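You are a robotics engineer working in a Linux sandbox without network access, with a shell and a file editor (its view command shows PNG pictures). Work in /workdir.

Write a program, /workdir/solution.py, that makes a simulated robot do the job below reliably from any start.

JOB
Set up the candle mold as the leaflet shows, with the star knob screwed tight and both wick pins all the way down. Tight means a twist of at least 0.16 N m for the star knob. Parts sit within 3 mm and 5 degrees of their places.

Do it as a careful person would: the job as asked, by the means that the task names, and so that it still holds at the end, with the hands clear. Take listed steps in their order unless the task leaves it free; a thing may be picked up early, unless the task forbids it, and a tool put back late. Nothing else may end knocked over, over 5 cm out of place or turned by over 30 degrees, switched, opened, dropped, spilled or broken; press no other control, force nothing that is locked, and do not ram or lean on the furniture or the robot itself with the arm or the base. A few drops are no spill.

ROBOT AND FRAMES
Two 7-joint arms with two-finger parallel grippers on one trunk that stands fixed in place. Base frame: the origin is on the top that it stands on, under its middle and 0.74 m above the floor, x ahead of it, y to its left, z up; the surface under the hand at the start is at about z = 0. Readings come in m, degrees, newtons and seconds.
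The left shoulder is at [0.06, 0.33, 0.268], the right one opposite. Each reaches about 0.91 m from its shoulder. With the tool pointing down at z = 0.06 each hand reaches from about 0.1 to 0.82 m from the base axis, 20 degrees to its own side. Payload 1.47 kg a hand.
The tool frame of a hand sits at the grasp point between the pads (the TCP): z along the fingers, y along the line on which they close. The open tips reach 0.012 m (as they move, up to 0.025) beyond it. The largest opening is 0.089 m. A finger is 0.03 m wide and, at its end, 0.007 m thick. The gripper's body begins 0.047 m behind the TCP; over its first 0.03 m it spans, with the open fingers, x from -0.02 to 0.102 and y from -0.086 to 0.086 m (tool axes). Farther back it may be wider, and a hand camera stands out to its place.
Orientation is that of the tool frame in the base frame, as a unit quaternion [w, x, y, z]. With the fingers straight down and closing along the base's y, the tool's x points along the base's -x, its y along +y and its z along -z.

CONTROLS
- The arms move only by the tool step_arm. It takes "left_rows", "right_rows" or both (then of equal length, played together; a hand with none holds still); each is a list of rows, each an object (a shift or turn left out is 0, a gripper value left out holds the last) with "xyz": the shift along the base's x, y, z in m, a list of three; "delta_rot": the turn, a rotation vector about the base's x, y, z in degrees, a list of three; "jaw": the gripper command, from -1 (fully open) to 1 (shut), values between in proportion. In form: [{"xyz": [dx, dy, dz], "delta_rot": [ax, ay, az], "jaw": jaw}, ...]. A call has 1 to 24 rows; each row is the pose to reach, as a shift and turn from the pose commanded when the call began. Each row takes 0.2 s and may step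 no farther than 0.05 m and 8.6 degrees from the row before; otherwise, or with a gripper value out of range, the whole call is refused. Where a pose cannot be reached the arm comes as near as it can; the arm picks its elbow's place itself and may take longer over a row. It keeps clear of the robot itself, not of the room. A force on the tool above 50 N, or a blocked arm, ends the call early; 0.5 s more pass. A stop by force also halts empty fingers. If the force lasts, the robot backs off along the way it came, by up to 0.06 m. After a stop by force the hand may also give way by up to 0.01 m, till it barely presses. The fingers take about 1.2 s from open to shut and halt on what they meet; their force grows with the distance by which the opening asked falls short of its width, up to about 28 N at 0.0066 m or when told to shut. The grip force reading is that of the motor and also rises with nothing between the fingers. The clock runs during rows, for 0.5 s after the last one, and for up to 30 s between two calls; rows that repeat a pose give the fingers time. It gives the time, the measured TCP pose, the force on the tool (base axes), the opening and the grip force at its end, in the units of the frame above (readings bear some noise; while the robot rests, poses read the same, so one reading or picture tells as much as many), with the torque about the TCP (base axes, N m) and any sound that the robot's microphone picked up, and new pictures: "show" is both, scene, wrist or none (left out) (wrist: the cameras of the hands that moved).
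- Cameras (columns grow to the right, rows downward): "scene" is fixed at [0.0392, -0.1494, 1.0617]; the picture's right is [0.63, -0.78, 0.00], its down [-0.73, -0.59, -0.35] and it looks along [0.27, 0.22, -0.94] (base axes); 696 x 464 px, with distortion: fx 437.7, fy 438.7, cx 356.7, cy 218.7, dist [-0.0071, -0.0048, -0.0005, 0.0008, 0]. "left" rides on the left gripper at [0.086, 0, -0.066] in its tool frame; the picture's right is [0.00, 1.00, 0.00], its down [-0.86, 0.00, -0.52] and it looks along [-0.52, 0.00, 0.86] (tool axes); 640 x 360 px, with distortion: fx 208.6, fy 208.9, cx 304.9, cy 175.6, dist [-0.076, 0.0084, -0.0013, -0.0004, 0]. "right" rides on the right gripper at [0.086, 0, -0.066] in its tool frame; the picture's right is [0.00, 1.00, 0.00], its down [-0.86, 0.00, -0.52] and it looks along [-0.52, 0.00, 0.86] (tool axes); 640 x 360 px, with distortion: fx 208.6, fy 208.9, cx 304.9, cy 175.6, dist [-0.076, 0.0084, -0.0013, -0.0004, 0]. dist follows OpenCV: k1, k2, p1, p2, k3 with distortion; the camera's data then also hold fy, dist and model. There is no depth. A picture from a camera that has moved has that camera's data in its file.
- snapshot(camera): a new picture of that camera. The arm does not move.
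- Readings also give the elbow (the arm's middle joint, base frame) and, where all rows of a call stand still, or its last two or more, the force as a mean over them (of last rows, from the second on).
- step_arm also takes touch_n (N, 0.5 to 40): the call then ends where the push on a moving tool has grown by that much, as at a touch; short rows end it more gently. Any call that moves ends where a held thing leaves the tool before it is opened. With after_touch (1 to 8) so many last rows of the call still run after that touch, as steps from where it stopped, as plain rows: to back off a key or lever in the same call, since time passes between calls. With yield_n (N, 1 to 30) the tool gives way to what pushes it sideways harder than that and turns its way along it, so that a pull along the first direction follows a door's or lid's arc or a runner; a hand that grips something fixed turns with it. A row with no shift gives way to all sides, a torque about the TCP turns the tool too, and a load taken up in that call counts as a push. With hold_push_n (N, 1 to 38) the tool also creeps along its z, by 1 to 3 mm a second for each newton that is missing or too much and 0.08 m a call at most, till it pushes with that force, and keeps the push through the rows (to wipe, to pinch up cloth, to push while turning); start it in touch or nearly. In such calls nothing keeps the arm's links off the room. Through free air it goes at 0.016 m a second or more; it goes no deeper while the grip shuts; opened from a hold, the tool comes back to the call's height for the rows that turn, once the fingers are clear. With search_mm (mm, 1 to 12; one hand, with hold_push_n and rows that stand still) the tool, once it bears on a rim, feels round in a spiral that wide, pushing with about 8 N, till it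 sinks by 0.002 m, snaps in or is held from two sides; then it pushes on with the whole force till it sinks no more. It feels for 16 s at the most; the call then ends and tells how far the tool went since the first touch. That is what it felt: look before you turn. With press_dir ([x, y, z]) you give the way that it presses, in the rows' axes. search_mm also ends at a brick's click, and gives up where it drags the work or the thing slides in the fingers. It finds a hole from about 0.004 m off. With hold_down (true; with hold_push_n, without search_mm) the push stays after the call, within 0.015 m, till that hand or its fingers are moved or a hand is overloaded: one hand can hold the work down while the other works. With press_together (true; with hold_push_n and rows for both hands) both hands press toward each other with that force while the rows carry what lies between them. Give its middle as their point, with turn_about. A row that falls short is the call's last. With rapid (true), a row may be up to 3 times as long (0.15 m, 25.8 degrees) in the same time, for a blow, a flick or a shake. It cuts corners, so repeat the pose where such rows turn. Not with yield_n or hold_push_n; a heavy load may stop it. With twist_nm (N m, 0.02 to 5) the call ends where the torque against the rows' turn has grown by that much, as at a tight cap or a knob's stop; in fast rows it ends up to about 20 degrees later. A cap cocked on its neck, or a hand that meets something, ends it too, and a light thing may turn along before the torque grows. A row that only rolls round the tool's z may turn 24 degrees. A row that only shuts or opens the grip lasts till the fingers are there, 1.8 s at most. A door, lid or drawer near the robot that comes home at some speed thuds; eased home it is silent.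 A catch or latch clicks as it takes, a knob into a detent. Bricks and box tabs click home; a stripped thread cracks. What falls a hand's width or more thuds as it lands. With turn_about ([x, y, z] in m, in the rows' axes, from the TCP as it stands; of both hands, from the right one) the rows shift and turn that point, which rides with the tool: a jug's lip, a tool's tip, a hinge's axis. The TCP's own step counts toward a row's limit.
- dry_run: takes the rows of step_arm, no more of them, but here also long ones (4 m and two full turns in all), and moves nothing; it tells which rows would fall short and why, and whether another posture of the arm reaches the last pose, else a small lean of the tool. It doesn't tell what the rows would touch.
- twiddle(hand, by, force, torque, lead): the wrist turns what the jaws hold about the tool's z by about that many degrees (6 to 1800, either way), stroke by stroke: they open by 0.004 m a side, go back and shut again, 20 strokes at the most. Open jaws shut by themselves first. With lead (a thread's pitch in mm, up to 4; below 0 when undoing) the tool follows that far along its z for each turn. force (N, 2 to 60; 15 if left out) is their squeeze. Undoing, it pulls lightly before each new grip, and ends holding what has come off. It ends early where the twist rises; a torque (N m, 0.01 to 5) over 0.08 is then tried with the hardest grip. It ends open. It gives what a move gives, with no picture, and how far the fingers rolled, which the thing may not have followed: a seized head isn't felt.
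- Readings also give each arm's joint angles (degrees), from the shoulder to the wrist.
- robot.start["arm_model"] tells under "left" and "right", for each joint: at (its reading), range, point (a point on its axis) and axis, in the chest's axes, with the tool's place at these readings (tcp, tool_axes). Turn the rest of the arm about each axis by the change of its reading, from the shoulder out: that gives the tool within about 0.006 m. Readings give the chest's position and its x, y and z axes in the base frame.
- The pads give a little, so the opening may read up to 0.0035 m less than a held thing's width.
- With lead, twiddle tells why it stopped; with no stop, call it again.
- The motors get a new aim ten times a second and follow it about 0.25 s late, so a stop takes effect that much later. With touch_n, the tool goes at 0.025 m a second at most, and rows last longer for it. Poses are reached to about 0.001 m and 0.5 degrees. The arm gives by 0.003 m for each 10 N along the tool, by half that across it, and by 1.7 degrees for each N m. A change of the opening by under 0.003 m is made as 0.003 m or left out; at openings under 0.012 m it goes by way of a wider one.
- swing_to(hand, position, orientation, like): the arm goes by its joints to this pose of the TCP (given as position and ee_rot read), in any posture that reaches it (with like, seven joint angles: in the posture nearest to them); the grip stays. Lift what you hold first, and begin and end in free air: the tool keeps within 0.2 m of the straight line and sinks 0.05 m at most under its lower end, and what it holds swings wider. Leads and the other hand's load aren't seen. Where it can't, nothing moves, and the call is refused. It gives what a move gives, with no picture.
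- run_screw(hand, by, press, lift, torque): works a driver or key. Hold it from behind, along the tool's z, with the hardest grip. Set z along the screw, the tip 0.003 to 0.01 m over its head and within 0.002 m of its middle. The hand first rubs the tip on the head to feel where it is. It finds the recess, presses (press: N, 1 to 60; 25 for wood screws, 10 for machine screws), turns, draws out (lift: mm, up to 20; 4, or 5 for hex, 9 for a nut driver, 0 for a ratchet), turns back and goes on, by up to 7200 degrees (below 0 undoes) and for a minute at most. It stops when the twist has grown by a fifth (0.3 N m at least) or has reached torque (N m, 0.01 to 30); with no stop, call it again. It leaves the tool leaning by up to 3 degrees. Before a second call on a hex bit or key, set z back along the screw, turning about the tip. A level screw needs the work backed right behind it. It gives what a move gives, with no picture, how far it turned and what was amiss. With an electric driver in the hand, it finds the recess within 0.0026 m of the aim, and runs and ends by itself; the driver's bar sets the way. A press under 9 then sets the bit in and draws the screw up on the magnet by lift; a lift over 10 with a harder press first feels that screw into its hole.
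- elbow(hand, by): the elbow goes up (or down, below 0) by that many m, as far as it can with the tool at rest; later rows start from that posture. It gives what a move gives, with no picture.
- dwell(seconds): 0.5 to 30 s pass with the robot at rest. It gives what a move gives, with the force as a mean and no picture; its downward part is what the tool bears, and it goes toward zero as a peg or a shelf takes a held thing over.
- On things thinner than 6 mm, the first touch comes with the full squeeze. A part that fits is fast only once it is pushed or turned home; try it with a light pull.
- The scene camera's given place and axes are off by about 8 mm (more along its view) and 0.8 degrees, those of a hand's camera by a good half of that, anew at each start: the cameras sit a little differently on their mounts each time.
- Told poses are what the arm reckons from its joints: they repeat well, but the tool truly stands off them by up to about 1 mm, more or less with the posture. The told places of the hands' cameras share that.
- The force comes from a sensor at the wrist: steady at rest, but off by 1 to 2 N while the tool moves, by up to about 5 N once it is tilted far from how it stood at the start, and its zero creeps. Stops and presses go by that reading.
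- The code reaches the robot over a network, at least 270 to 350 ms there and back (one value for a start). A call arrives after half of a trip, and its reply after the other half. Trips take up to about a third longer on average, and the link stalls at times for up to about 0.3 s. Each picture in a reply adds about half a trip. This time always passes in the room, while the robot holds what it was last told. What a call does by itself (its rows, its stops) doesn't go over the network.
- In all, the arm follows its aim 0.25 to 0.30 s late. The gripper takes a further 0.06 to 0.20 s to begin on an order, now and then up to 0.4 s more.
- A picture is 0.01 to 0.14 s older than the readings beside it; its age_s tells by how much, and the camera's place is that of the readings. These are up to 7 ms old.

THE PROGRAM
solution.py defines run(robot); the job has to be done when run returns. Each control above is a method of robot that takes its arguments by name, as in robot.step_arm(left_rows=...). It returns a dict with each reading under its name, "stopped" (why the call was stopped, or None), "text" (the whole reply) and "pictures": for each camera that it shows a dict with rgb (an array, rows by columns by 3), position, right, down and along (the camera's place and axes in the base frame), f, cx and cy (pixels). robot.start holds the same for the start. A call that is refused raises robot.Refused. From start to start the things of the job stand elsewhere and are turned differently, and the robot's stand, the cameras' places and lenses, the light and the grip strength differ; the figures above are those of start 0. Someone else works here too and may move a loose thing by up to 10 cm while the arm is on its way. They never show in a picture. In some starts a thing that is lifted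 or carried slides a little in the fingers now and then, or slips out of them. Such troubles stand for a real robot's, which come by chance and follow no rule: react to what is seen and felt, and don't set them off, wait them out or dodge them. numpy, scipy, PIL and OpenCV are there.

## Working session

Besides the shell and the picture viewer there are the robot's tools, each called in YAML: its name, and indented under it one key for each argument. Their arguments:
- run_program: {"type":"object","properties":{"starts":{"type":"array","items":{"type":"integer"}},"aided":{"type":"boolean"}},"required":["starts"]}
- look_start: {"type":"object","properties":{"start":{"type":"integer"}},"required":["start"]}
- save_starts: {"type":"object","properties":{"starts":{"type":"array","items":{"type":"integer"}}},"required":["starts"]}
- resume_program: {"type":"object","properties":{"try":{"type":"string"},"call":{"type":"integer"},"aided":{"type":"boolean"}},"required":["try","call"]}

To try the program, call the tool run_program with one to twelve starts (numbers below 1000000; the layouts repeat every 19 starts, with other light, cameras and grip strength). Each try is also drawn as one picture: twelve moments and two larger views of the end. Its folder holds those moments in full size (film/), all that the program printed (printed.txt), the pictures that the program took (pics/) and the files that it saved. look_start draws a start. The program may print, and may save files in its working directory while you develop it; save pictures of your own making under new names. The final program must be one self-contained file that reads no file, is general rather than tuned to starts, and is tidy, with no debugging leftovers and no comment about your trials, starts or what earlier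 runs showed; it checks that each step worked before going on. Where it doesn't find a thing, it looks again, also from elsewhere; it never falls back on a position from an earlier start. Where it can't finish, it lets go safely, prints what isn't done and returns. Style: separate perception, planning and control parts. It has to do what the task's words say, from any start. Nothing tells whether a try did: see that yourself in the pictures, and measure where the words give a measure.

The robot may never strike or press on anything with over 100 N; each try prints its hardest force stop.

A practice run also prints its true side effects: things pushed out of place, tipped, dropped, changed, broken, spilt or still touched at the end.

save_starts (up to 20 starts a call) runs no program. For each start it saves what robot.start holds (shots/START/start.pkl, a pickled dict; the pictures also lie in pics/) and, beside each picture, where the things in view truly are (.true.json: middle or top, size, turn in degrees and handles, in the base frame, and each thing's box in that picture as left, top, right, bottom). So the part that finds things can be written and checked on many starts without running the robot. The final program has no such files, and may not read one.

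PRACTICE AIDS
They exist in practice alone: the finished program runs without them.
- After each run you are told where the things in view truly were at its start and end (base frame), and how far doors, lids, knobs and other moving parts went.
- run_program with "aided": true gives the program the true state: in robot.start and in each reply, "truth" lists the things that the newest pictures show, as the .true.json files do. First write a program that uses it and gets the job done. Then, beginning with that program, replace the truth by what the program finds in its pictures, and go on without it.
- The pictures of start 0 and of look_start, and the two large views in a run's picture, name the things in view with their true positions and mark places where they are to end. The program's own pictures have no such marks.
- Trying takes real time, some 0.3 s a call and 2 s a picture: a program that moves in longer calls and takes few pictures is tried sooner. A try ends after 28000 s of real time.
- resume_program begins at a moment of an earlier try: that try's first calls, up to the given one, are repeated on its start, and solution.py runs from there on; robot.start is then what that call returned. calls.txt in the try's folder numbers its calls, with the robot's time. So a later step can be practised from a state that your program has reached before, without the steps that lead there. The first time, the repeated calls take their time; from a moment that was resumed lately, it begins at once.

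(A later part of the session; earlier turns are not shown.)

```bash
cd /workdir/dev; cat src/38_planner.py src/40_control.py
```

```text
THREAD_START = 150.0
STOPOVER_COST, HIGHEST_COST = 1.5, 40
OPEN_PLACE = np.array([0.45, -0.2, 0.0])
ON_ITS_SIDE = spin("y", 88) @ spin("z", 30)
ON_ITS_END = list(spin("y", (50, 60, 72)))


def downward(x, y, z, yaw, pitch=0.0):
    return shift(x, y, z) @ spin("z", yaw) @ spin("x", 180) @ spin("y", pitch)


def overview_poses(side):
    sign = OUTWARD[side]
    return [downward(0.32, 0.2 * sign, 0.38, 0, 15), downward(0.5, 0, 0.38, -90 * sign, 15)]


def search_poses(side):
    sign = OUTWARD[side]
    return overview_poses(side) + [downward(0.4, 0.3 * sign, 0.38, 90 * sign, 15), downward(0.55, 0.1 * sign, 0.38, 0, 15),
                                   downward(0.4, 0.1 * sign, 0.38, 160 * sign, 10)]


@dataclass
class Goal:
    """Where a part is to be put: into its seat, or down on the mat, turned by up to some angle, to be taken anew."""
    pose: np.ndarray
    on_mold: bool
    free_turn: float = 180.0


@dataclass
class Transfer:
    cost: float
    part: Thing
    grasp: Grasp
    take: Visit
    goal: Goal


class Planner:
    """Chooses arms, grasps and ways for the scene as it is known."""

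    def __init__(self, arms, scene, joints_of):
        self.arms, self.scene, self.joints_of = arms, scene, joints_of
        self.unseen = []
        self.setbacks = Counter()
        self.rest = {}
        for side, arm in arms.items():
            postures = arm.postures(downward(0.2, 0.6 * OUTWARD[side], 0.40, 60 * OUTWARD[side]))
            self.rest[side] = postures[arm.strain(postures).argmin()]

    def space(self, side, without=None, other_joints=None):
        """What an arm has to avoid, with the other arm at rest unless its joints are given."""
        solids = [solid for thing in self.scene.things if thing not in (without, self.scene.held)
                  for solid in thing.solids()]
        return Space(self.arms[side], solids + self.unseen, self.arms[OTHER[side]],
                     self.rest[OTHER[side]] if other_joints is None else other_joints)

    def posture(self, side, pose):
        """The easiest free posture for a tool pose, or None."""
        postures = self.arms[side].postures(pose)
        if len(postures):
            postures = postures[self.space(side).path_gaps(postures, FULL_OPENING) > 0.005]
        return postures[self.arms[side].strain(postures).argmin()] if len(postures) else None

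    def round_views(self, side, middle):
        """Postures that look at a point on the table from three sides."""
        for turn in bearing(middle - self.arms[side].shoulder) + np.array([-100, 0, 100]):
            postures = (self.posture(side, downward(*middle[:2], height, turn) @ shift(-0.03)) for height in (0.2, 0.27))
            yield from itertools.islice((joints for joints in postures if joints is not None), 1)

    def put(self, side, part, grasp, goal, joints):
        """The visit that puts a held part at its goal, or None.

        The knob has to sit in line with the wrist. If the fingers are in the way, a part may be let go
        a little over the mat, and a pin a little over its seat.
        """
        screwing = goal.on_mold and part.kind == "knob"
        if screwing and not grasp.in_line:
            return None
        if goal.on_mold:
            poses = goal.pose @ twins_of(part.kind, any_turn=screwing)
        else:
            twins = frame(goal.pose[:3, :3]) @ twins_of(part.kind, 2)
            tools = twins @ grasp.pose
            poses = (shift(*goal.pose[:3, 3]) @ spin("z", np.arange(-goal.free_turn, goal.free_turn, 15))
                     @ twins[np.argmin(np.abs(tools[:, 2, 1]) + tools[:, 2, 2])])
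        space = self.space(side, part)
        for gap in (0.0, 0.008, 0.016) if part.kind == "pin" or not goal.on_mold else (0.0,):
            lift = 0.01 + (ENTRY_DEPTH[part.kind] - gap) * goal.on_mold
            visit = best_visit(space, part.kind, shift(z=0.003 + gap) @ poses, grasp, joints, False, lift,
                               THREAD_START * screwing)
            if visit:
                return replace(visit, cost=visit.cost + 200 * gap, gap=gap)
        return None

    def takes(self, part, stands_for=None, fineness=1):
        """The ways of taking a part: (least cost, part, grasp, a function that plans the visit)."""
        on_mold = any(np.linalg.norm((part.middle - mold.middle)[:2]) < 0.08 for mold in self.scene.of_kind("base"))
        lift = ENTRY_DEPTH[part.kind] + 0.01 if on_mold else 0.05 if part.kind == "pin" else 0.02
        poses = part.pose @ twins_of(part.kind, 12 / fineness)
        grasps = [*usual_grasps(part.kind), *other_grasps(part.kind, 15 // fineness)]
        return [(grasp.cost + self.setbacks[part.kind, side, grasp.pitch], stands_for or part, grasp,
                 cache(partial(best_visit, space, part.kind, poses, grasp, self.joints_of(side), True, lift)))
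                for side in SIDES for space in [self.space(side, stands_for or part)] for grasp in grasps]

    def transfer(self, takes, goal, limit):
        """The cheapest of the takes, if there is one under the limit, after which the part can be put at the goal."""
        best = None
        for cost, part, grasp, plan in sorted(takes, key=lambda take: take[0]):
            if cost + 1.5 > limit:
                break
            take = not (goal.on_mold and part.kind == "knob" and not grasp.in_line) and plan()
            put = take and cost + take.cost + 0.5 < limit and self.put(take.side, part, grasp, goal, take.joints)
            if put and cost + take.cost + put.cost < limit:
                best = Transfer(cost + take.cost + put.cost, part, grasp, take, goal)
                limit = best.cost
        return best

    def stopovers(self, part, near, attitude=np.eye(4)):
        """Goals on bare mat, apart from everything and from each other, nearest to a point first.

        A round part that is not upright there has its top toward the robot.
        """
        spots, lying = self.scene.bare_spots, Thing(part.kind, frame(attitude[:3, :3]))
        for solid in self.scene.solids(part):
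            spots = spots[solid.distance(spots + 0.005 * UP) > 0.05 + np.ptp(part.points(), axis=0).max() / 2]
        while len(spots):
            spot = spots[np.linalg.norm(spots - near, axis=1).argmin()]
            spots = spots[np.linalg.norm(spots - spot, axis=1) > 0.07]
            turned = spin("z", bearing(-spot) - bearing(attitude[:3, 2])) @ lying.pose
            yield Goal(moved(turned, spot - lying.points()[:, 2].min() * UP), False,
                       180 if lying.tilt < 5 or part.kind == "yoke" else 45)

    def by_stopover(self, part, takes, seat, limit):
        """The cheapest transfer that stands the part where it is easily fitted from; its cost includes that."""
        best = None
        for near in ((part.middle + seat.pose[:3, 3]) / 2, OPEN_PLACE):
            for stop in itertools.islice(self.stopovers(part, near), 4):
                second = self.transfer(self.takes(Thing(part.kind, stop.pose), part), seat, min(limit - 3, 7))
                first = second and self.transfer(takes, stop, limit - second.cost - STOPOVER_COST)
                if first:
                    best = replace(first, cost=first.cost + second.cost + STOPOVER_COST)
                    limit = best.cost - 1
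        return best

    def to_open_place(self, part, takes):
        """A transfer that turns an overturned part a good way back, or else just brings it to an open place.

        A seal or knob is laid on its side. The yoke is leant on one end, so that it tips onto its bosses.
        """
        turned = ([ON_ITS_SIDE] * (part.kind in ("seal", "knob") and part.tilt > 100)
                  + ON_ITS_END * (part.kind == "yoke" and part.tilt > 60))
        for attitude in turned + [part.pose]:
            stops = (stop for stop in self.stopovers(part, OPEN_PLACE, attitude)
                     if np.linalg.norm(stop.pose[:2, 3] - part.pose[:2, 3]) > 0.06)
            for stop in itertools.islice(stops, 5):
                if transfer := self.transfer(takes, stop, HIGHEST_COST):
                    return transfer
        return None

    def fetch(self, parts, seat):
        """A transfer of one of the parts into the seat, or to a place from which that is easier."""
        for fineness in (1, 3):
            takes = {part: self.takes(part, fineness=fineness) for part in parts}
            best = self.transfer(sum(takes.values(), []), seat, HIGHEST_COST)
            for part in parts:
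                if part.kind != "pin" and (best is None or best.cost > 8):
                    best = self.by_stopover(part, takes[part], seat, best.cost if best else HIGHEST_COST) or best
            for part in parts:
                best = best or self.to_open_place(part, takes[part])
            if best:
                return best
        raise Stuck(f"no way was found to take the {parts[0].kind}")


# ======================================================================================================
# Control
# ======================================================================================================

def jaw_for(opening):
    return float(np.clip(1 - 2 * opening / FULL_OPENING, -1, 1))


class Hands:
    """Moves the arms and keeps their newest readings."""

    def __init__(self, robot):
        self.robot = robot
        self.state = robot.start
        self.aims = {}

    def ask(self, control, **arguments):
        try:
            return getattr(self.robot, control)(**arguments)
        except self.robot.Refused as refusal:
            raise Barred(f"{control} was refused: {refusal}") from None

    def act(self, control, **arguments):
        """Calls a control that moves; returns why it was stopped, or None."""
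        self.state, self.aims = self.ask(control, **arguments), {}
        return self.state["stopped"]

    def picture(self, side):
        return self.ask("snapshot", camera=side)["pictures"][side]

    def pose(self, side):
        w, x, y, z = self.state[side + "_ee_rot"]
        return frame(Rotation.from_quat([x, y, z, w]).as_matrix(), self.state[side + "_position"])

    def is_at(self, side, pose, distance, angle):
        way, turn = difference(self.pose(side), pose)
        return np.linalg.norm(way) < distance and np.linalg.norm(turn) < angle

    def aim(self, side):
        """The pose from which rows count: the one last commanded or, where that is not known, the measured one."""
        known = side in self.aims and self.is_at(side, self.aims[side], 0.002, 1.5)
        return self.aims[side] if known else self.pose(side)

    def joints(self, side):
        return np.array(self.state[side + "_joint angles"], float)

    def opening(self, side):
        return self.state[side + "_opening"]

    def holds(self, side, width):
        """Whether the fingers squeeze something of about this width."""
        return self.state[side + "_grasp_force"] > 3 and 0.75 * width < self.opening(side) < width + 0.005

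    def height(self, side):
        return self.state[side + "_position"][2]

    def load(self, side):
        """The force that pulls the hand down."""
        return -self.state[side + "_contact_force"][2]

    def swing(self, arm, joints):
        pose = arm.tool(joints)
        x, y, z, w = Rotation.from_matrix(pose[:3, :3]).as_quat().tolist()
        if stopped := self.act("swing_to", hand=arm.side, position=pose[:3, 3].tolist(), orientation=[w, x, y, z],
                               like=joints.tolist()):
            raise Trouble(f"the {arm.side} arm was stopped on its way: {stopped}")
        self.aims[arm.side] = pose

    def play(self, side, poses, **options):
        """Plays one row for each pose; returns why it was stopped, or None."""
        start = self.aim(side)
        rows = [{"xyz": way.tolist(), "delta_rot": turn.tolist()}
                for way, turn in (difference(start, pose) for pose in poses)]
        stopped = self.act("step_arm", **{side + "_rows": rows}, **options)
        if not stopped and "hold_push_n" not in options:
            self.aims[side] = poses[-1]
        return stopped

    def move(self, side, corners, step=0.04, **options):
        """Goes along straight lines through the corners."""
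        corners = [self.aim(side)] + corners
        for stretch in range(13):
            poses = [pose for a, b in zip(corners, corners[1:])
                     for pose in between(a, b, min(step * 1.3 ** stretch, 0.048), 8.0)]
            if len(poses) <= 24:
                break
        return self.play(side, poses, **options)

    def go(self, side, corners, **options):
        """The same through free air, where any stop or shortfall is trouble."""
        stopped = self.move(side, corners, **options)
        if stopped or not self.is_at(side, corners[-1], 0.006, 4):
            raise Trouble(f"the {side} hand did not arrive: {stopped or 'it fell short'}")

    def lift(self, side, by, **options):
        return self.move(side, [moved(self.aim(side), by * UP)], **options)

    def sink(self, side, depth, pace):
        """Goes straight down, at this pace (m a row), till the hand touches something."""
        return self.lift(side, -depth, step=pace, touch_n=3)

    def press(self, side, newtons):
        self.play(side, [self.aim(side)] * 3, hold_push_n=newtons, press_dir=[0, 0, -1])

    def roll(self, side, degrees, pace, **options):
        """Turns the hand about its fingers' line, clockwise as the hand sees it."""
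        turns = np.linspace(0, degrees, int(np.ceil(abs(degrees) / pace)) + 1)[1:]
        rows = [{"delta_rot": (turn * self.pose(side)[:3, 2]).tolist()} for turn in turns]
        return self.act("step_arm", **{side + "_rows": rows}, **options)

    def grip(self, side, opening):
        """Drives the fingers to an opening; returns the one that they reach."""
        if abs(self.opening(side) - opening) > 0.003:
            aims = self.aims
            self.act("step_arm", **{side + "_rows": [{"jaw": jaw_for(opening)}]})
            self.aims = aims
        return self.opening(side)

    def lower(self, side, height):
        """Feels its way down toward a height of the hand; returns by how much it stays above that."""
        for _ in range(4):
            start = self.height(side)
            long_way = [(start - 0.008, 0.001), (height + 0.008, 0.004)] if start - height > 0.03 else []
            for goal, pace in long_way + [(height - 0.002, 0.001)]:
                if self.height(side) > goal and self.sink(side, self.height(side) - goal, pace):
                    break
            touch = self.height(side)
            self.press(side, 5)
            if self.height(side) - height < 0.002 or touch - self.height(side) < 0.001:
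                break
        return self.height(side) - height

    def start_thread(self, arm):
        """Turns the held knob onto the post under a light push; returns whether it then stands a light pull."""
        side = arm.side
        turn = min(float(arm.room_to_roll(self.joints(side))), 200.0)
        self.roll(side, turn, 12, hold_push_n=4, twist_nm=0.12)
        height = self.height(side)
        for _ in range(8):
            self.lift(side, 0.0008)
            if self.load(side) > 2.0:
                return True
            if self.height(side) > height + 0.002:
                break
        self.lift(side, 0.005)
        self.roll(side, -turn, 20)
        return False

    def screw_down(self, arm, height):
        """Screws the knob down; it is tight if, with the hand at this height, it stops a turn at the full twist."""
        side = arm.side
        for _ in range(6):
            if self.act("twiddle", hand=side, by=1800, lead=THREAD_PITCH_MM, torque=TIGHT_TWIST):
                if arm.room_to_roll(self.joints(side)) < 30:
                    self.roll(side, -60, 20)
                gripped = abs(self.grip(side, 0) - STAR_FLATS) < 0.006
                stopped = self.roll(side, 24, 1, hold_push_n=8, twist_nm=TIGHT_TWIST)
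                if gripped and "torque" in (stopped or "") and self.height(side) - height < 0.004:
                    return True
        return False
```

```bash
cd /workdir/dev; cat src/50_job.py; cat dbg.py; cat x_resume.py; cat build.sh
```

```text
# ======================================================================================================
# The job
# ======================================================================================================

STEPS = [("seal", -1), ("seal", 1), ("tube", -1), ("tube", 1), ("yoke", 0), ("knob", 0), ("pin", -1), ("pin", 1)]
TRIES_A_STEP = 12
PECKS = 0.0012 * np.array([(0, 0), (1, 0), (-1, 0), (0, 1), (0, -1), (2, 0), (-2, 0),
                           (1.2, 1.2), (-1.2, 1.2), (1.2, -1.2), (-1.2, -1.2)])
PIN_SLIDE = 0.025
RUBBER_SQUEEZE = 0.0025


@dataclass
class Hold:
    """A part in a hand: how it was taken, where it sits in the tool frame, and how often fitting it has failed."""
    side: str
    transfer: Transfer
    place: np.ndarray
    failures: int = 0


class Job:
    def __init__(self, robot):
        self.hands = Hands(robot)
        self.arms = {side: Arm(side, robot.start) for side in SIDES}
        self.scene = Scene([arm.column(0.065) for arm in self.arms.values()])
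        self.planner = Planner(self.arms, self.scene, self.hands.joints)
        self.mounts = {side: Mount(carry(invert(self.hands.pose(side)), robot.start["pictures"][side]["position"]))
                       for side in SIDES}
        self.side = SIDES[0]
        self.hold = None
        self.way_back = []
        self.trying = None
        self.knob_tight = False

    # ---- Getting about and looking

    @property
    def mold(self):
        if not self.scene.of_kind("base"):
            raise Moved("the base is not where it was")
        return self.scene.of_kind("base")[0]

    def swing_to(self, side, goal):
        hands, barred = self.hands, []
        load = Thing(self.scene.held.kind, self.hold.place) if self.hold and self.hold.side == side else None
        while np.abs(hands.joints(side) - goal).max() > 2:
            space = self.planner.space(side, other_joints=hands.joints(OTHER[side]))
            path = len(barred) < 5 and Route(space, hands.joints(side), goal, hands.opening(side), load, barred).find()
            if not path:
                raise Barred(f"no free way was found for the {side} arm")
            try:
                for joints in path:
                    leg = (hands.joints(side), joints)
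                    hands.swing(self.arms[side], joints)
                return
            except Barred:
                barred.append(leg)

    def park(self, side):
        if not self.hands.is_at(side, self.arms[side].tool(self.planner.rest[side]), 0.02, 20):
            self.swing_to(side, self.planner.rest[side])

    def travel(self, side, joints):
        self.park(OTHER[side])
        self.side = side
        self.swing_to(side, joints)

    def view(self, side):
        if self.hold:
            self.scene.held.pose = self.hands.pose(self.hold.side) @ self.hold.place
        return View(self.hands.picture(side), self.mounts[side], self.hands.pose(side), self.hands.opening(side))

    def views_from(self, side, postures):
        """Takes a picture from each posture that the arm can get to."""
        for joints in postures:
            if joints is not None:
                try:
                    self.travel(side, joints)
                except Trouble as trouble:
                    print(f"A view is left out: {trouble}.")
                else:
                    yield self.view(side)

    def survey(self):
        """Finds the things from above, and learns how each camera sits by looking at the base from three sides."""
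        scene, planner = self.scene, self.planner
        scene.things, scene.calibrated = [], False
        planner.unseen = [box(0.8, 1.4, 0, 0.28, x=0.65)]
        for side in SIDES:
            self.hands.lift(side, max(0.38 - self.hands.height(side), 0))
        overviews = [view for side in SIDES[::-1]
                     for view in self.views_from(side, [planner.posture(side, pose) for pose in overview_poses(side)])]
        scene.map_table(overviews)
        scene.discover(overviews, overviews, ("leaflet", "base", "board", "seal", "yoke"))
        if scene.missing("leaflet") or scene.missing("base"):
            raise Trouble("the leaflet or the base was not found")
        planner.unseen = [box(0.9, 1.4, 0, 0.135, x=0.6)]
        views = list(overviews)
        for side in SIDES:
            close = list(self.views_from(side, planner.round_views(side, self.mold.middle)))
            mount = self.mounts[side]
            mount.pose, mount.doubt = frame(), MOUNT_DOUBT
            if len(close) < 2 or not scene.calibrate(mount, [view for view in overviews if view.mount is mount] + close):
                raise Moved("the views of the base do not agree")
            views += close
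        scene.things, scene.calibrated, planner.unseen = [], True, []
        scene.discover(overviews, views)

    def search(self, needed):
        """Looks for whatever is missing, from one place after another, till the needed kinds are all found."""
        views = [self.view(self.side)]
        sides = (self.side, OTHER[self.side])
        more = (view for side in sides
                for view in self.views_from(side, [self.planner.posture(side, pose) for pose in search_poses(side)]))
        while views[-1] is not None:
            self.scene.discover(views[-2:], views, [kind for kind in KIT if self.scene.missing(kind)])
            if not any(self.scene.missing(kind) for kind in needed):
                return
            views.append(next(more, None))

    def look_at(self, target, earlier=()):
        """Measures the target, its neighbours and what the hand holds; ends the try if any has moved."""
        view = self.view(self.side)
        if self.hold:
            self.check_hold(view)
        if self.scene.update([*earlier, view], target.middle, target) > 0.007:
            raise Moved(f"things at the {target.kind} are not as they were")
        return view

    # ---- Taking and letting go

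    def slipped(self):
        return self.hold is not None and not self.hands.holds(self.hold.side, self.hold.transfer.grasp.width)

    def check_hold(self, view):
        if self.slipped():
            raise Moved(f"the {self.scene.held.kind} slipped out")
        tool = self.hands.pose(self.hold.side)
        if not self.scene.measure_held(view, tool, self.hands.opening(self.hold.side)):
            print(f"The {self.scene.held.kind} does not show well in the hand.")
        self.hold.place = invert(tool) @ self.scene.held.pose

    def take(self, transfer):
        part, grasp, visit = transfer.part, transfer.grasp, transfer.take
        side, (above, near, at) = visit.side, visit.way_in
        planned = at @ invert(grasp.pose)
        self.hands.grip(side, grasp.wide)
        self.travel(side, visit.joints)
        first = self.look_at(part)
        self.way_back = [above]
        self.hands.go(side, [near])
        self.look_at(part, [first])
        change = nearest_twin(part.kind, part.pose, planned) @ invert(planned)
        self.way_back = [change @ near, above]
        self.hands.go(side, [change @ near, change @ at], step=0.008, touch_n=5)
        tool = self.hands.pose(side)
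        self.hands.grip(side, grasp.width - RUBBER_SQUEEZE if part.kind == "seal" else 0)
        if not self.hands.holds(side, grasp.width):
            self.hands.grip(side, grasp.wide)
            raise Trouble(f"the fingers did not close on the {part.kind} as planned")
        self.hold, self.scene.held = Hold(side, transfer, invert(tool) @ change @ planned), part
        self.way_back = [moved(corner, (change @ at - at)[:3, 3]) for corner in visit.way_out]
        self.back_away()
        self.check_hold(self.view(side))

    def back_away(self):
        """Draws the hand back into free air, also after a part has slipped out on that way."""
        corners, self.way_back = self.way_back, []
        if corners and self.hands.move(self.side, corners) and self.slipped():
            self.hands.move(self.side, corners[-1:])

    def let_go(self, visit):
        """Opens the fingers and draws them back; returns the part."""
        side, part = self.side, self.scene.held
        part.pose = self.hands.pose(side) @ self.hold.place
        self.hands.grip(side, self.hold.transfer.grasp.wide)
        self.hold = self.scene.held = None
        self.way_back = [visit.way_out[-1]]
        self.hands.move(side, [self.hands.aim(side) @ shift(z=-BACK_OFF)], step=0.02)
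        return part

    def plan_put(self, goal):
        hold = self.hold
        grasp = replace(hold.transfer.grasp, pose=invert(hold.place))
        return self.planner.put(hold.side, self.scene.held, grasp, goal, self.hands.joints(hold.side))

    def set_down(self):
        """Puts the held part on bare mat: where that was planned, or else nearby, upright or as it is held."""
        side, part, planned = self.hold.side, self.scene.held, self.hold.transfer.goal
        nearby = [itertools.islice(self.planner.stopovers(part, part.middle, attitude), 10)
                  for attitude in (frame(), part.pose)]
        visit = next(filter(None, map(self.plan_put, itertools.chain([planned] * (not planned.on_mold), *nearby))), None)
        if visit is None:
            raise Trouble(f"no place was found to set the {part.kind} down")
        pose = visit.way_in[-1] @ self.hold.place
        self.travel(side, visit.joints)
        view = self.view(side)
        self.check_hold(view)
        if self.scene.update([view], pose[:3, 3]) > 0.007:
            raise Moved("things near the bare mat are not as they were")
        self.way_back = [visit.way_in[0]]
        self.hands.go(side, [moved(pose, 0.005 * UP) @ invert(self.hold.place)])
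        self.hands.sink(side, 0.006 if visit.gap else 0.012, 0.001)
        self.let_go(visit)
        part.pose = moved(part.pose, -part.points()[:, 2].min() * UP)
        self.scene.update([self.view(side)], part.middle, part)
        self.back_away()

    # ---- Fitting

    def sight(self, step, like):
        """Measures the seat and the held part; returns the tool pose, turned like another, that seats the part."""
        (kind, end), view = step, self.look_at(self.mold)
        seat, tool = self.mold.pose @ seat_of(kind, end), self.hands.pose(self.side)
        if kind == "pin":
            seat = self.scene.pin_seat(self.mold, end, view)
            self.hold.place = invert(tool) @ swivel_to_tip(view, self.scene.held.pose, tool[:3, 1])
        return nearest_twin(kind, seat, like, any_turn=kind == "knob") @ invert(self.hold.place)

    def insert(self, step, visit):
        """Lowers the held part into its seat; where it lands on a rim, it tries again a little to the side.

        A pin that binds on the last stretch is left to slide the rest of the way.
        """
        side, kind, hands = self.side, step[0], self.hands
        entry, like = ENTRY_DEPTH[kind], visit.way_in[-1] @ self.hold.place
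        hover, play = (entry + 0.025, PIN_SLIDE - visit.gap) if kind == "pin" else (entry + 0.01, 0.003)
        tool = self.sight(step, like)
        for peck in PECKS:
            self.way_back = [moved(tool, hover * UP), visit.way_in[0]]
            hands.go(side, self.way_back[:1], step=0.015)
            tool = self.sight(step, like)
            ahead = unit(tool[:3, 0] * (1, 1, 0))
            tool = moved(tool, peck[0] * ahead + peck[1] * np.cross(UP, ahead))
            hands.go(side, [moved(tool, (entry + 0.003) * UP)], step=0.008)
            if kind == "knob":
                hands.lower(side, tool[2, 3] + entry)
                if hands.start_thread(self.arms[side]):
                    self.knob_tight = hands.screw_down(self.arms[side], tool[2, 3])
                    return
            elif hands.lower(side, tool[2, 3] + visit.gap) < play:
                return
        raise Trouble(f"the {kind} does not go in")

    def deliver(self, step):
        """Puts the held part into its seat and checks that it sits there; sets it down if it is held unsuitably."""
        kind, end = step
        suits = self.scene.held.kind == kind and self.hold.failures < (3 if kind == "pin" else 1)
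        visit = suits and self.plan_put(Goal(self.mold.pose @ seat_of(kind, end), True))
        if not visit:
            self.set_down()
            return
        self.travel(self.hold.side, visit.joints)
        self.insert(step, visit)
        part = self.let_go(visit)
        if not self.scene.seat(part, end, self.view(self.side)):
            raise Trouble(f"the {kind} does not sit in its place")
        self.back_away()

    # ---- The order of things

    def steps_left(self):
        fitted = [part for mold in self.scene.of_kind("base") for part in mold.fitted] or self.scene.last_fitted
        done = {(part.kind, round(part.pose[0, 3] / CAVITY_X)) for part in fitted}
        return [step for step in STEPS if step not in done]

    def work_on(self, step):
        if not self.scene.calibrated:
            self.survey()
        if any(self.scene.missing(kind) for kind in KIT):
            self.search(("base", step[0]))
        if not self.hold:
            parts = self.scene.of_kind(step[0])
            if not parts:
                raise Stuck(f"no {step[0]} was found")
            transfer = self.planner.fetch(parts, Goal(self.mold.pose @ seat_of(*step), True))
            self.trying = (step[0], transfer.take.side, transfer.grasp.pitch)
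            self.take(transfer)
        self.deliver(step)

    def recover(self, trouble, kind):
        """Backs away, and makes sure that the next try rests on a new look or takes another way."""
        self.back_away()
        if self.slipped():
            self.scene.lose(self.scene.held)
            self.hold = self.scene.held = None
        elif isinstance(trouble, Stuck):
            for part in self.scene.of_kind(kind):
                self.scene.lose(part)
        elif not isinstance(trouble, Moved):
            self.planner.setbacks[self.trying] += 3
            if self.hold:
                self.hold.failures += 1

    def assemble(self):
        tries = Counter()
        while self.steps_left() and tries[self.steps_left()[0]] < TRIES_A_STEP:
            step, self.trying = self.steps_left()[0], None
            tries[step] += 1
            try:
                self.work_on(step)
            except Trouble as trouble:
                print(f"At the {step[0]}: {trouble}.")
                tries[step] += 3 * isinstance(trouble, Stuck)
                self.recover(trouble, step[0])

    def finish(self):
        """Sets down what is still held, takes the hands away and tells how the job stands."""
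        for _ in range(3):
            try:
                if self.hold:
                    self.set_down()
                self.park(self.side)
                break
            except Trouble as trouble:
                print(f"While clearing away: {trouble}.")
                self.recover(trouble, None)
        left = [f"a {kind} is not fitted" for kind, _ in self.steps_left()]
        left += ["the knob is not tight"] * (not self.knob_tight)
        print("Not done: " + ", ".join(left) + "." if left else "The mold is set up.")


def run(robot):
    job = Job(robot)
    job.assemble()
    job.finish()


# ---- development only: logging
import pickle, time, traceback
LOG = open('log.txt', 'w')
def say(*a): print(*a, file=LOG, flush=True)
def r1(v, k=1000, n=1): return np.round(np.array(v, float) * k, n).tolist()
class Spy:
    def __init__(s, robot):
        s.r = robot; s.start = robot.start; s.Refused = robot.Refused; s.state = robot.start; s.n = 0; s.calls = 0; s.truth = []
    def __getattr__(s, name):
        def call(**k):
            try: o = getattr(s.r, name)(**k)
            except s.r.Refused as e: say('   REFUSED', name, e); raise
            s.calls += 1
            if 'left_position' in o: s.state = o
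            if name == 'snapshot':
                s.n += 1; s.truth = o.get('truth', [])
                pickle.dump(dict(tag='', side=k['camera'], pic=o['pictures'][k['camera']], truth=s.truth, state={a: b for a, b in s.state.items() if a not in ('pictures', 'text', 'truth', 'arm_model')}), open('view%03d.pkl' % s.n, 'wb'))
                say(f'   c{s.calls} view{s.n}')
            else:
                h = k.get('hand') or ('left' if 'left_rows' in k else 'right'); rows = k.get(h + '_rows'); d = ''
                if rows: d = f"{len(rows)}x " + ' '.join(f"{a}={r1(b) if a == 'xyz' else r1(b, 1, 2)}" for a, b in rows[-1].items() if a != 'delta_rot' or np.abs(b).max() > 0.05)
                opts = {a: b for a, b in k.items() if a not in ('hand', 'position', 'orientation', 'like', 'press_dir') and not a.endswith('_rows')}
                say(f"   c{s.calls} t{o['time_s']:.0f} {name[:5]} {h[0]} {d} {opts or ''} -> {r1(o[h + '_position'])} F{o[h + '_contact_force']} Tz{o[h + '_ft_torque'][2]} op{o[h + '_opening'] * 1000:.1f}/{o[h + '_grasp_force']:.0f} {(o['stopped'] or '')[:110]}" + (' SOUND ' + str(o.get('heard')) if o.get('heard') else ''))
            return o
        return call
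def err_of(spy, thing):
    out = []
    for t in things_from_truth(spy.truth):
        if t.kind == thing.kind:
            c = carry(thing.pose, [0, 0, t.height / 2]); out.append((np.linalg.norm(c - t.centre), r1(c - t.centre), round(thing.tilt, 1), t.raw['tilt'], round((heading(thing.pose) - t.raw['yaw'] + 30) % 60 - 30, 1)))
    return min(out)[1:] if out else None
def run(robot):
    if not robot.start.get('pictures'): robot.start['pictures'] = {h: robot.snapshot(camera=h)['pictures'][h] for h in SIDES}
    spy = Spy(robot); job = Job(spy); plans = []; t0 = time.process_time()
    def wrap(name, before=None, after=None):
        obj = job if hasattr(job, name) else job.hands if hasattr(job.hands, name) else job.planner
        f = getattr(obj, name)
        def g(*a):
            say('>>', name, before(*a) if before else '')
            try: o = f(*a)
            except Trouble as e: say('!!', name, type(e).__name__, e); raise
            if after: say('<<', name, after(o, *a))
            return o
        setattr(obj, name, g)
    def taking(t):
        plans.append(f'{t.part.kind[:2]}:{t.take.side[0]}{t.grasp.pitch}' + '*' * (not t.goal.on_mold)); return plans[-1], round(float(t.cost), 1)
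    wrap('take', taking); wrap('deliver'); wrap('set_down'); wrap('search'); wrap('insert'); wrap('screw_down', None, lambda o, *a: o); wrap('fetch', None, lambda o, *a: round(time.process_time() - t0))
    wrap('lower', None, lambda o, *a: round(o * 1000, 1)); wrap('start_thread', None, lambda o, a: o); wrap('sight', None, lambda o, *a: (r1(o[:3, 3]), r1(job.hold.place[:3, 3])))
    wrap('survey', None, lambda o: [(t.kind, r1(t.pose[:3, 3], n=0), round(t.tilt)) for t in job.scene.things])
    wrap('look_at', None, lambda o, t, *a: (t.kind, err_of(spy, t), round(float(job.scene.shares.get(t, -1)), 2)))
    wrap('check_hold', None, lambda o, v: (err_of(spy, job.scene.held), [float(x) for x in job.scene.fits]))
    job.scene.report = lambda k, share, T: say('report', k, round(share, 2), r1(T[:3, 3]), round(angle_between(T[:3, 2], UP), 1))
    if 'prepare' in globals(): prepare(job, spy)
    try:
        job.assemble(); job.finish()
    except Exception:
        traceback.print_exc(file=LOG); LOG.flush(); raise
    print(' '.join(plans), 'cpu', round(time.process_time() - t0))

def prepare(job, spy):
    job.scene.last_fitted = [Thing(k, seat_of(k, e)) for k, e in STEPS[:4]]
    del STEPS[5:]
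#!/bin/bash
# build.sh: development build; build.sh final: the program alone
cd /workdir
if [ "$1" = final ]; then cat dev/src/[0-5]*.py > solution.py; else cat dev/src/[0-5]*.py dev/truthlib.py dev/dbg.py "$@" > solution.py; fi
python3 -m py_compile solution.py && wc -l solution.py
```

```bash
cd /workdir/dev; cat s6.py; cat p7.py; ls /workdir; ls /workdir/tries 2>/dev/null | tail -40
```

```text
from data import *
import re,os
def calib(run,fitted=0):
    V=load(run); st=int(run.split('start')[1]); start=pickle.load(open(f'/workdir/shots/{st}/start.pkl','rb')); M=new_mounts()
    for h in S.SIDES: M[h].place=next(S.carry(S.invert(tool_of(v)),v['pic']['position']) for v in V if v['side']==h)
    W=[view_of(v,M) for v in V]; f=f'/tmp/cal_{run}.pkl'
    if not os.path.exists(f):
        L=open(f'/workdir/runs/{run}/log.txt').read(); n=len(re.findall(r'view\d+',L[:L.index('<< survey')]))
        sc=S.Scene([S.Arm(h,start).column(0.065) for h in S.SIDES]); sc.last_fitted=[S.Thing(k,S.seat_of(k,e)) for k,e in S.STEPS[:fitted]]
        ov=W[:4]; sc.map_table(ov); sc.discover(ov,ov,("leaflet","base","board","seal","yoke"))
        for h in S.SIDES: sc.calibrate(M[h],[w for w in W[:n] if w.mount is M[h]])
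        pickle.dump({h:M[h].pose for h in S.SIDES},open(f,'wb'))
    for h,p in pickle.load(open(f,'rb')).items(): M[h].pose=p
    return V,W
if __name__=='__main__':
  ims=[]
  for run,fitted in (('015_start23',4),('012_start19',0),('012_start21',0),('012_start24',0),('012_start32',0),('012_start22',0),('012_start26',0),('012_start35',0),('012_start37',0)):
    V,W=calib(run,fitted); out=[]
    for i,(v,w) in enumerate(zip(V,W)):
        t=[t for t in v['truth'] if t['name']=='mold yoke']
        if not t or t[0]['centre'][2]>0.03 or np.linalg.norm(w.camera[:3,3]-t[0]['centre'])>0.36: continue
        t=t[0]; res=[]; oth=[x for x in S.things_from_truth(v['truth']) if x.kind!='yoke']
        for roll in (0,180,90,270):
            g=S.Thing('yoke',S.shift(*t['centre'])@S.spin('z',t['yaw'])@S.spin('x',roll)@S.shift(z=-0.009),S.spread((0.004,0.004,0.0005),(0.5,0.5,3)))
            (share,shown),=S.fit([g],[w],oth,(6,3,2)); res.append(f'{share*100:.0f}/{S.stripes(w,g,[s for o in oth for s in o.solids()])*100:.0f}')
            if fitted and i in(15,17,18) and roll in(0,180): ims.append(draw(w,[g],2,4,(g.middle,40,100)))
        if shown>60: out.append(f'{i+1}:['+' '.join(res)+']')
    print(run,' '.join(out))
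  tile(ims,6,'/tmp/a.png')
from data import *
import time
COL=[S.drum(0.065,0,0.33).at(S.shift(0.06,y)) for y in(-0.33,0.33)]
def report(sc,truth,kinds=S.KIT):
    T=[t for t in S.things_from_truth(truth) if t.kind!='holder']; out=''
    for k in kinds:
        for t in [t for t in T if t.kind==k]:
            c=[u for u in sc.things if u.kind==k]
            cen=lambda u:S.carry(u.pose,[0,0,t.height/2]) if k not in('leaflet','board') else u.pose[:3,3]
            ref=t.centre if k not in('leaflet','board') else t.pose[:3,3]
            if not c: out+=f' {k}:MISSING'; continue
            u=min(c,key=lambda u:np.linalg.norm(cen(u)-ref)); e=np.linalg.norm(cen(u)-ref)*1000; dt=u.tilt-t.raw['tilt']
            out+=f' {k[:2]}:{e:.1f}'+(f'/T{u.tilt:.0f}vs{t.raw["tilt"]}' if abs(dt)>4 or t.raw['tilt']>4 else '')+'(%d,%d)'%(u.info[0]*100,u.info[1]*100)
        rej=[x.info for x in sc.debug.get(k,[]) if all(np.linalg.norm(x.middle-u.middle)>0.03 for u in sc.of_kind(k))]
        if rej and max(rej)[0]>0.25: out+=' [rej %d,%d]'%(max(rej)[0]*100,max(rej)[1]*100)
    return out
def truth_of(cal):
    tr={}
    for v in cal:
        for t in v['truth']: tr[(t['name'],tuple(t['centre']))]=t
    return list(tr.values())
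def survey(r,verbose=True):
    L=load(r); M=new_mounts(); cal=[v for v in L if v['tag'] in('survey','cal')]; sc=S.Scene(COL); over=[]; allv=[]
    over=[view_of(v,M) for v in cal if v['tag']=='survey']; allv=over[:]; t0=time.time()
    sc.map_table(over); sc.discover(over,over,('leaflet','base','board','seal','yoke'))
    if verbose: print(r,'raw %.1fs'%(time.time()-t0),report(sc,truth_of(cal),('leaflet','base')),end='')
    for h in ('left','right'):
        C=[view_of(v,M) for v in cal if v['side']==h and v['tag']=='cal']; allv+=C
        ok=sc.calibrate(M[h],[o for o in over if o.mount is M[h]]+C)
        if verbose: print('  ',h,ok,(M[h].pose[:3,3]*1000).round(1),end='')
    if verbose: print()
    t0=time.time(); sc.things=[]; sc.calibrated=True; sc.map_table(over); sc.discover(over,allv)
    if verbose: print('     %.1fs'%(time.time()-t0),report(sc,truth_of(cal),('leaflet','tube','pin','knob')),flush=True)
    return L,M,sc
if __name__=='__main__':
    for r in sys.argv[1:] or RUNS+['010_start5','010_start7']: survey(r)
__pycache__
dev
pics
runs
shots
solution.py
start0
```

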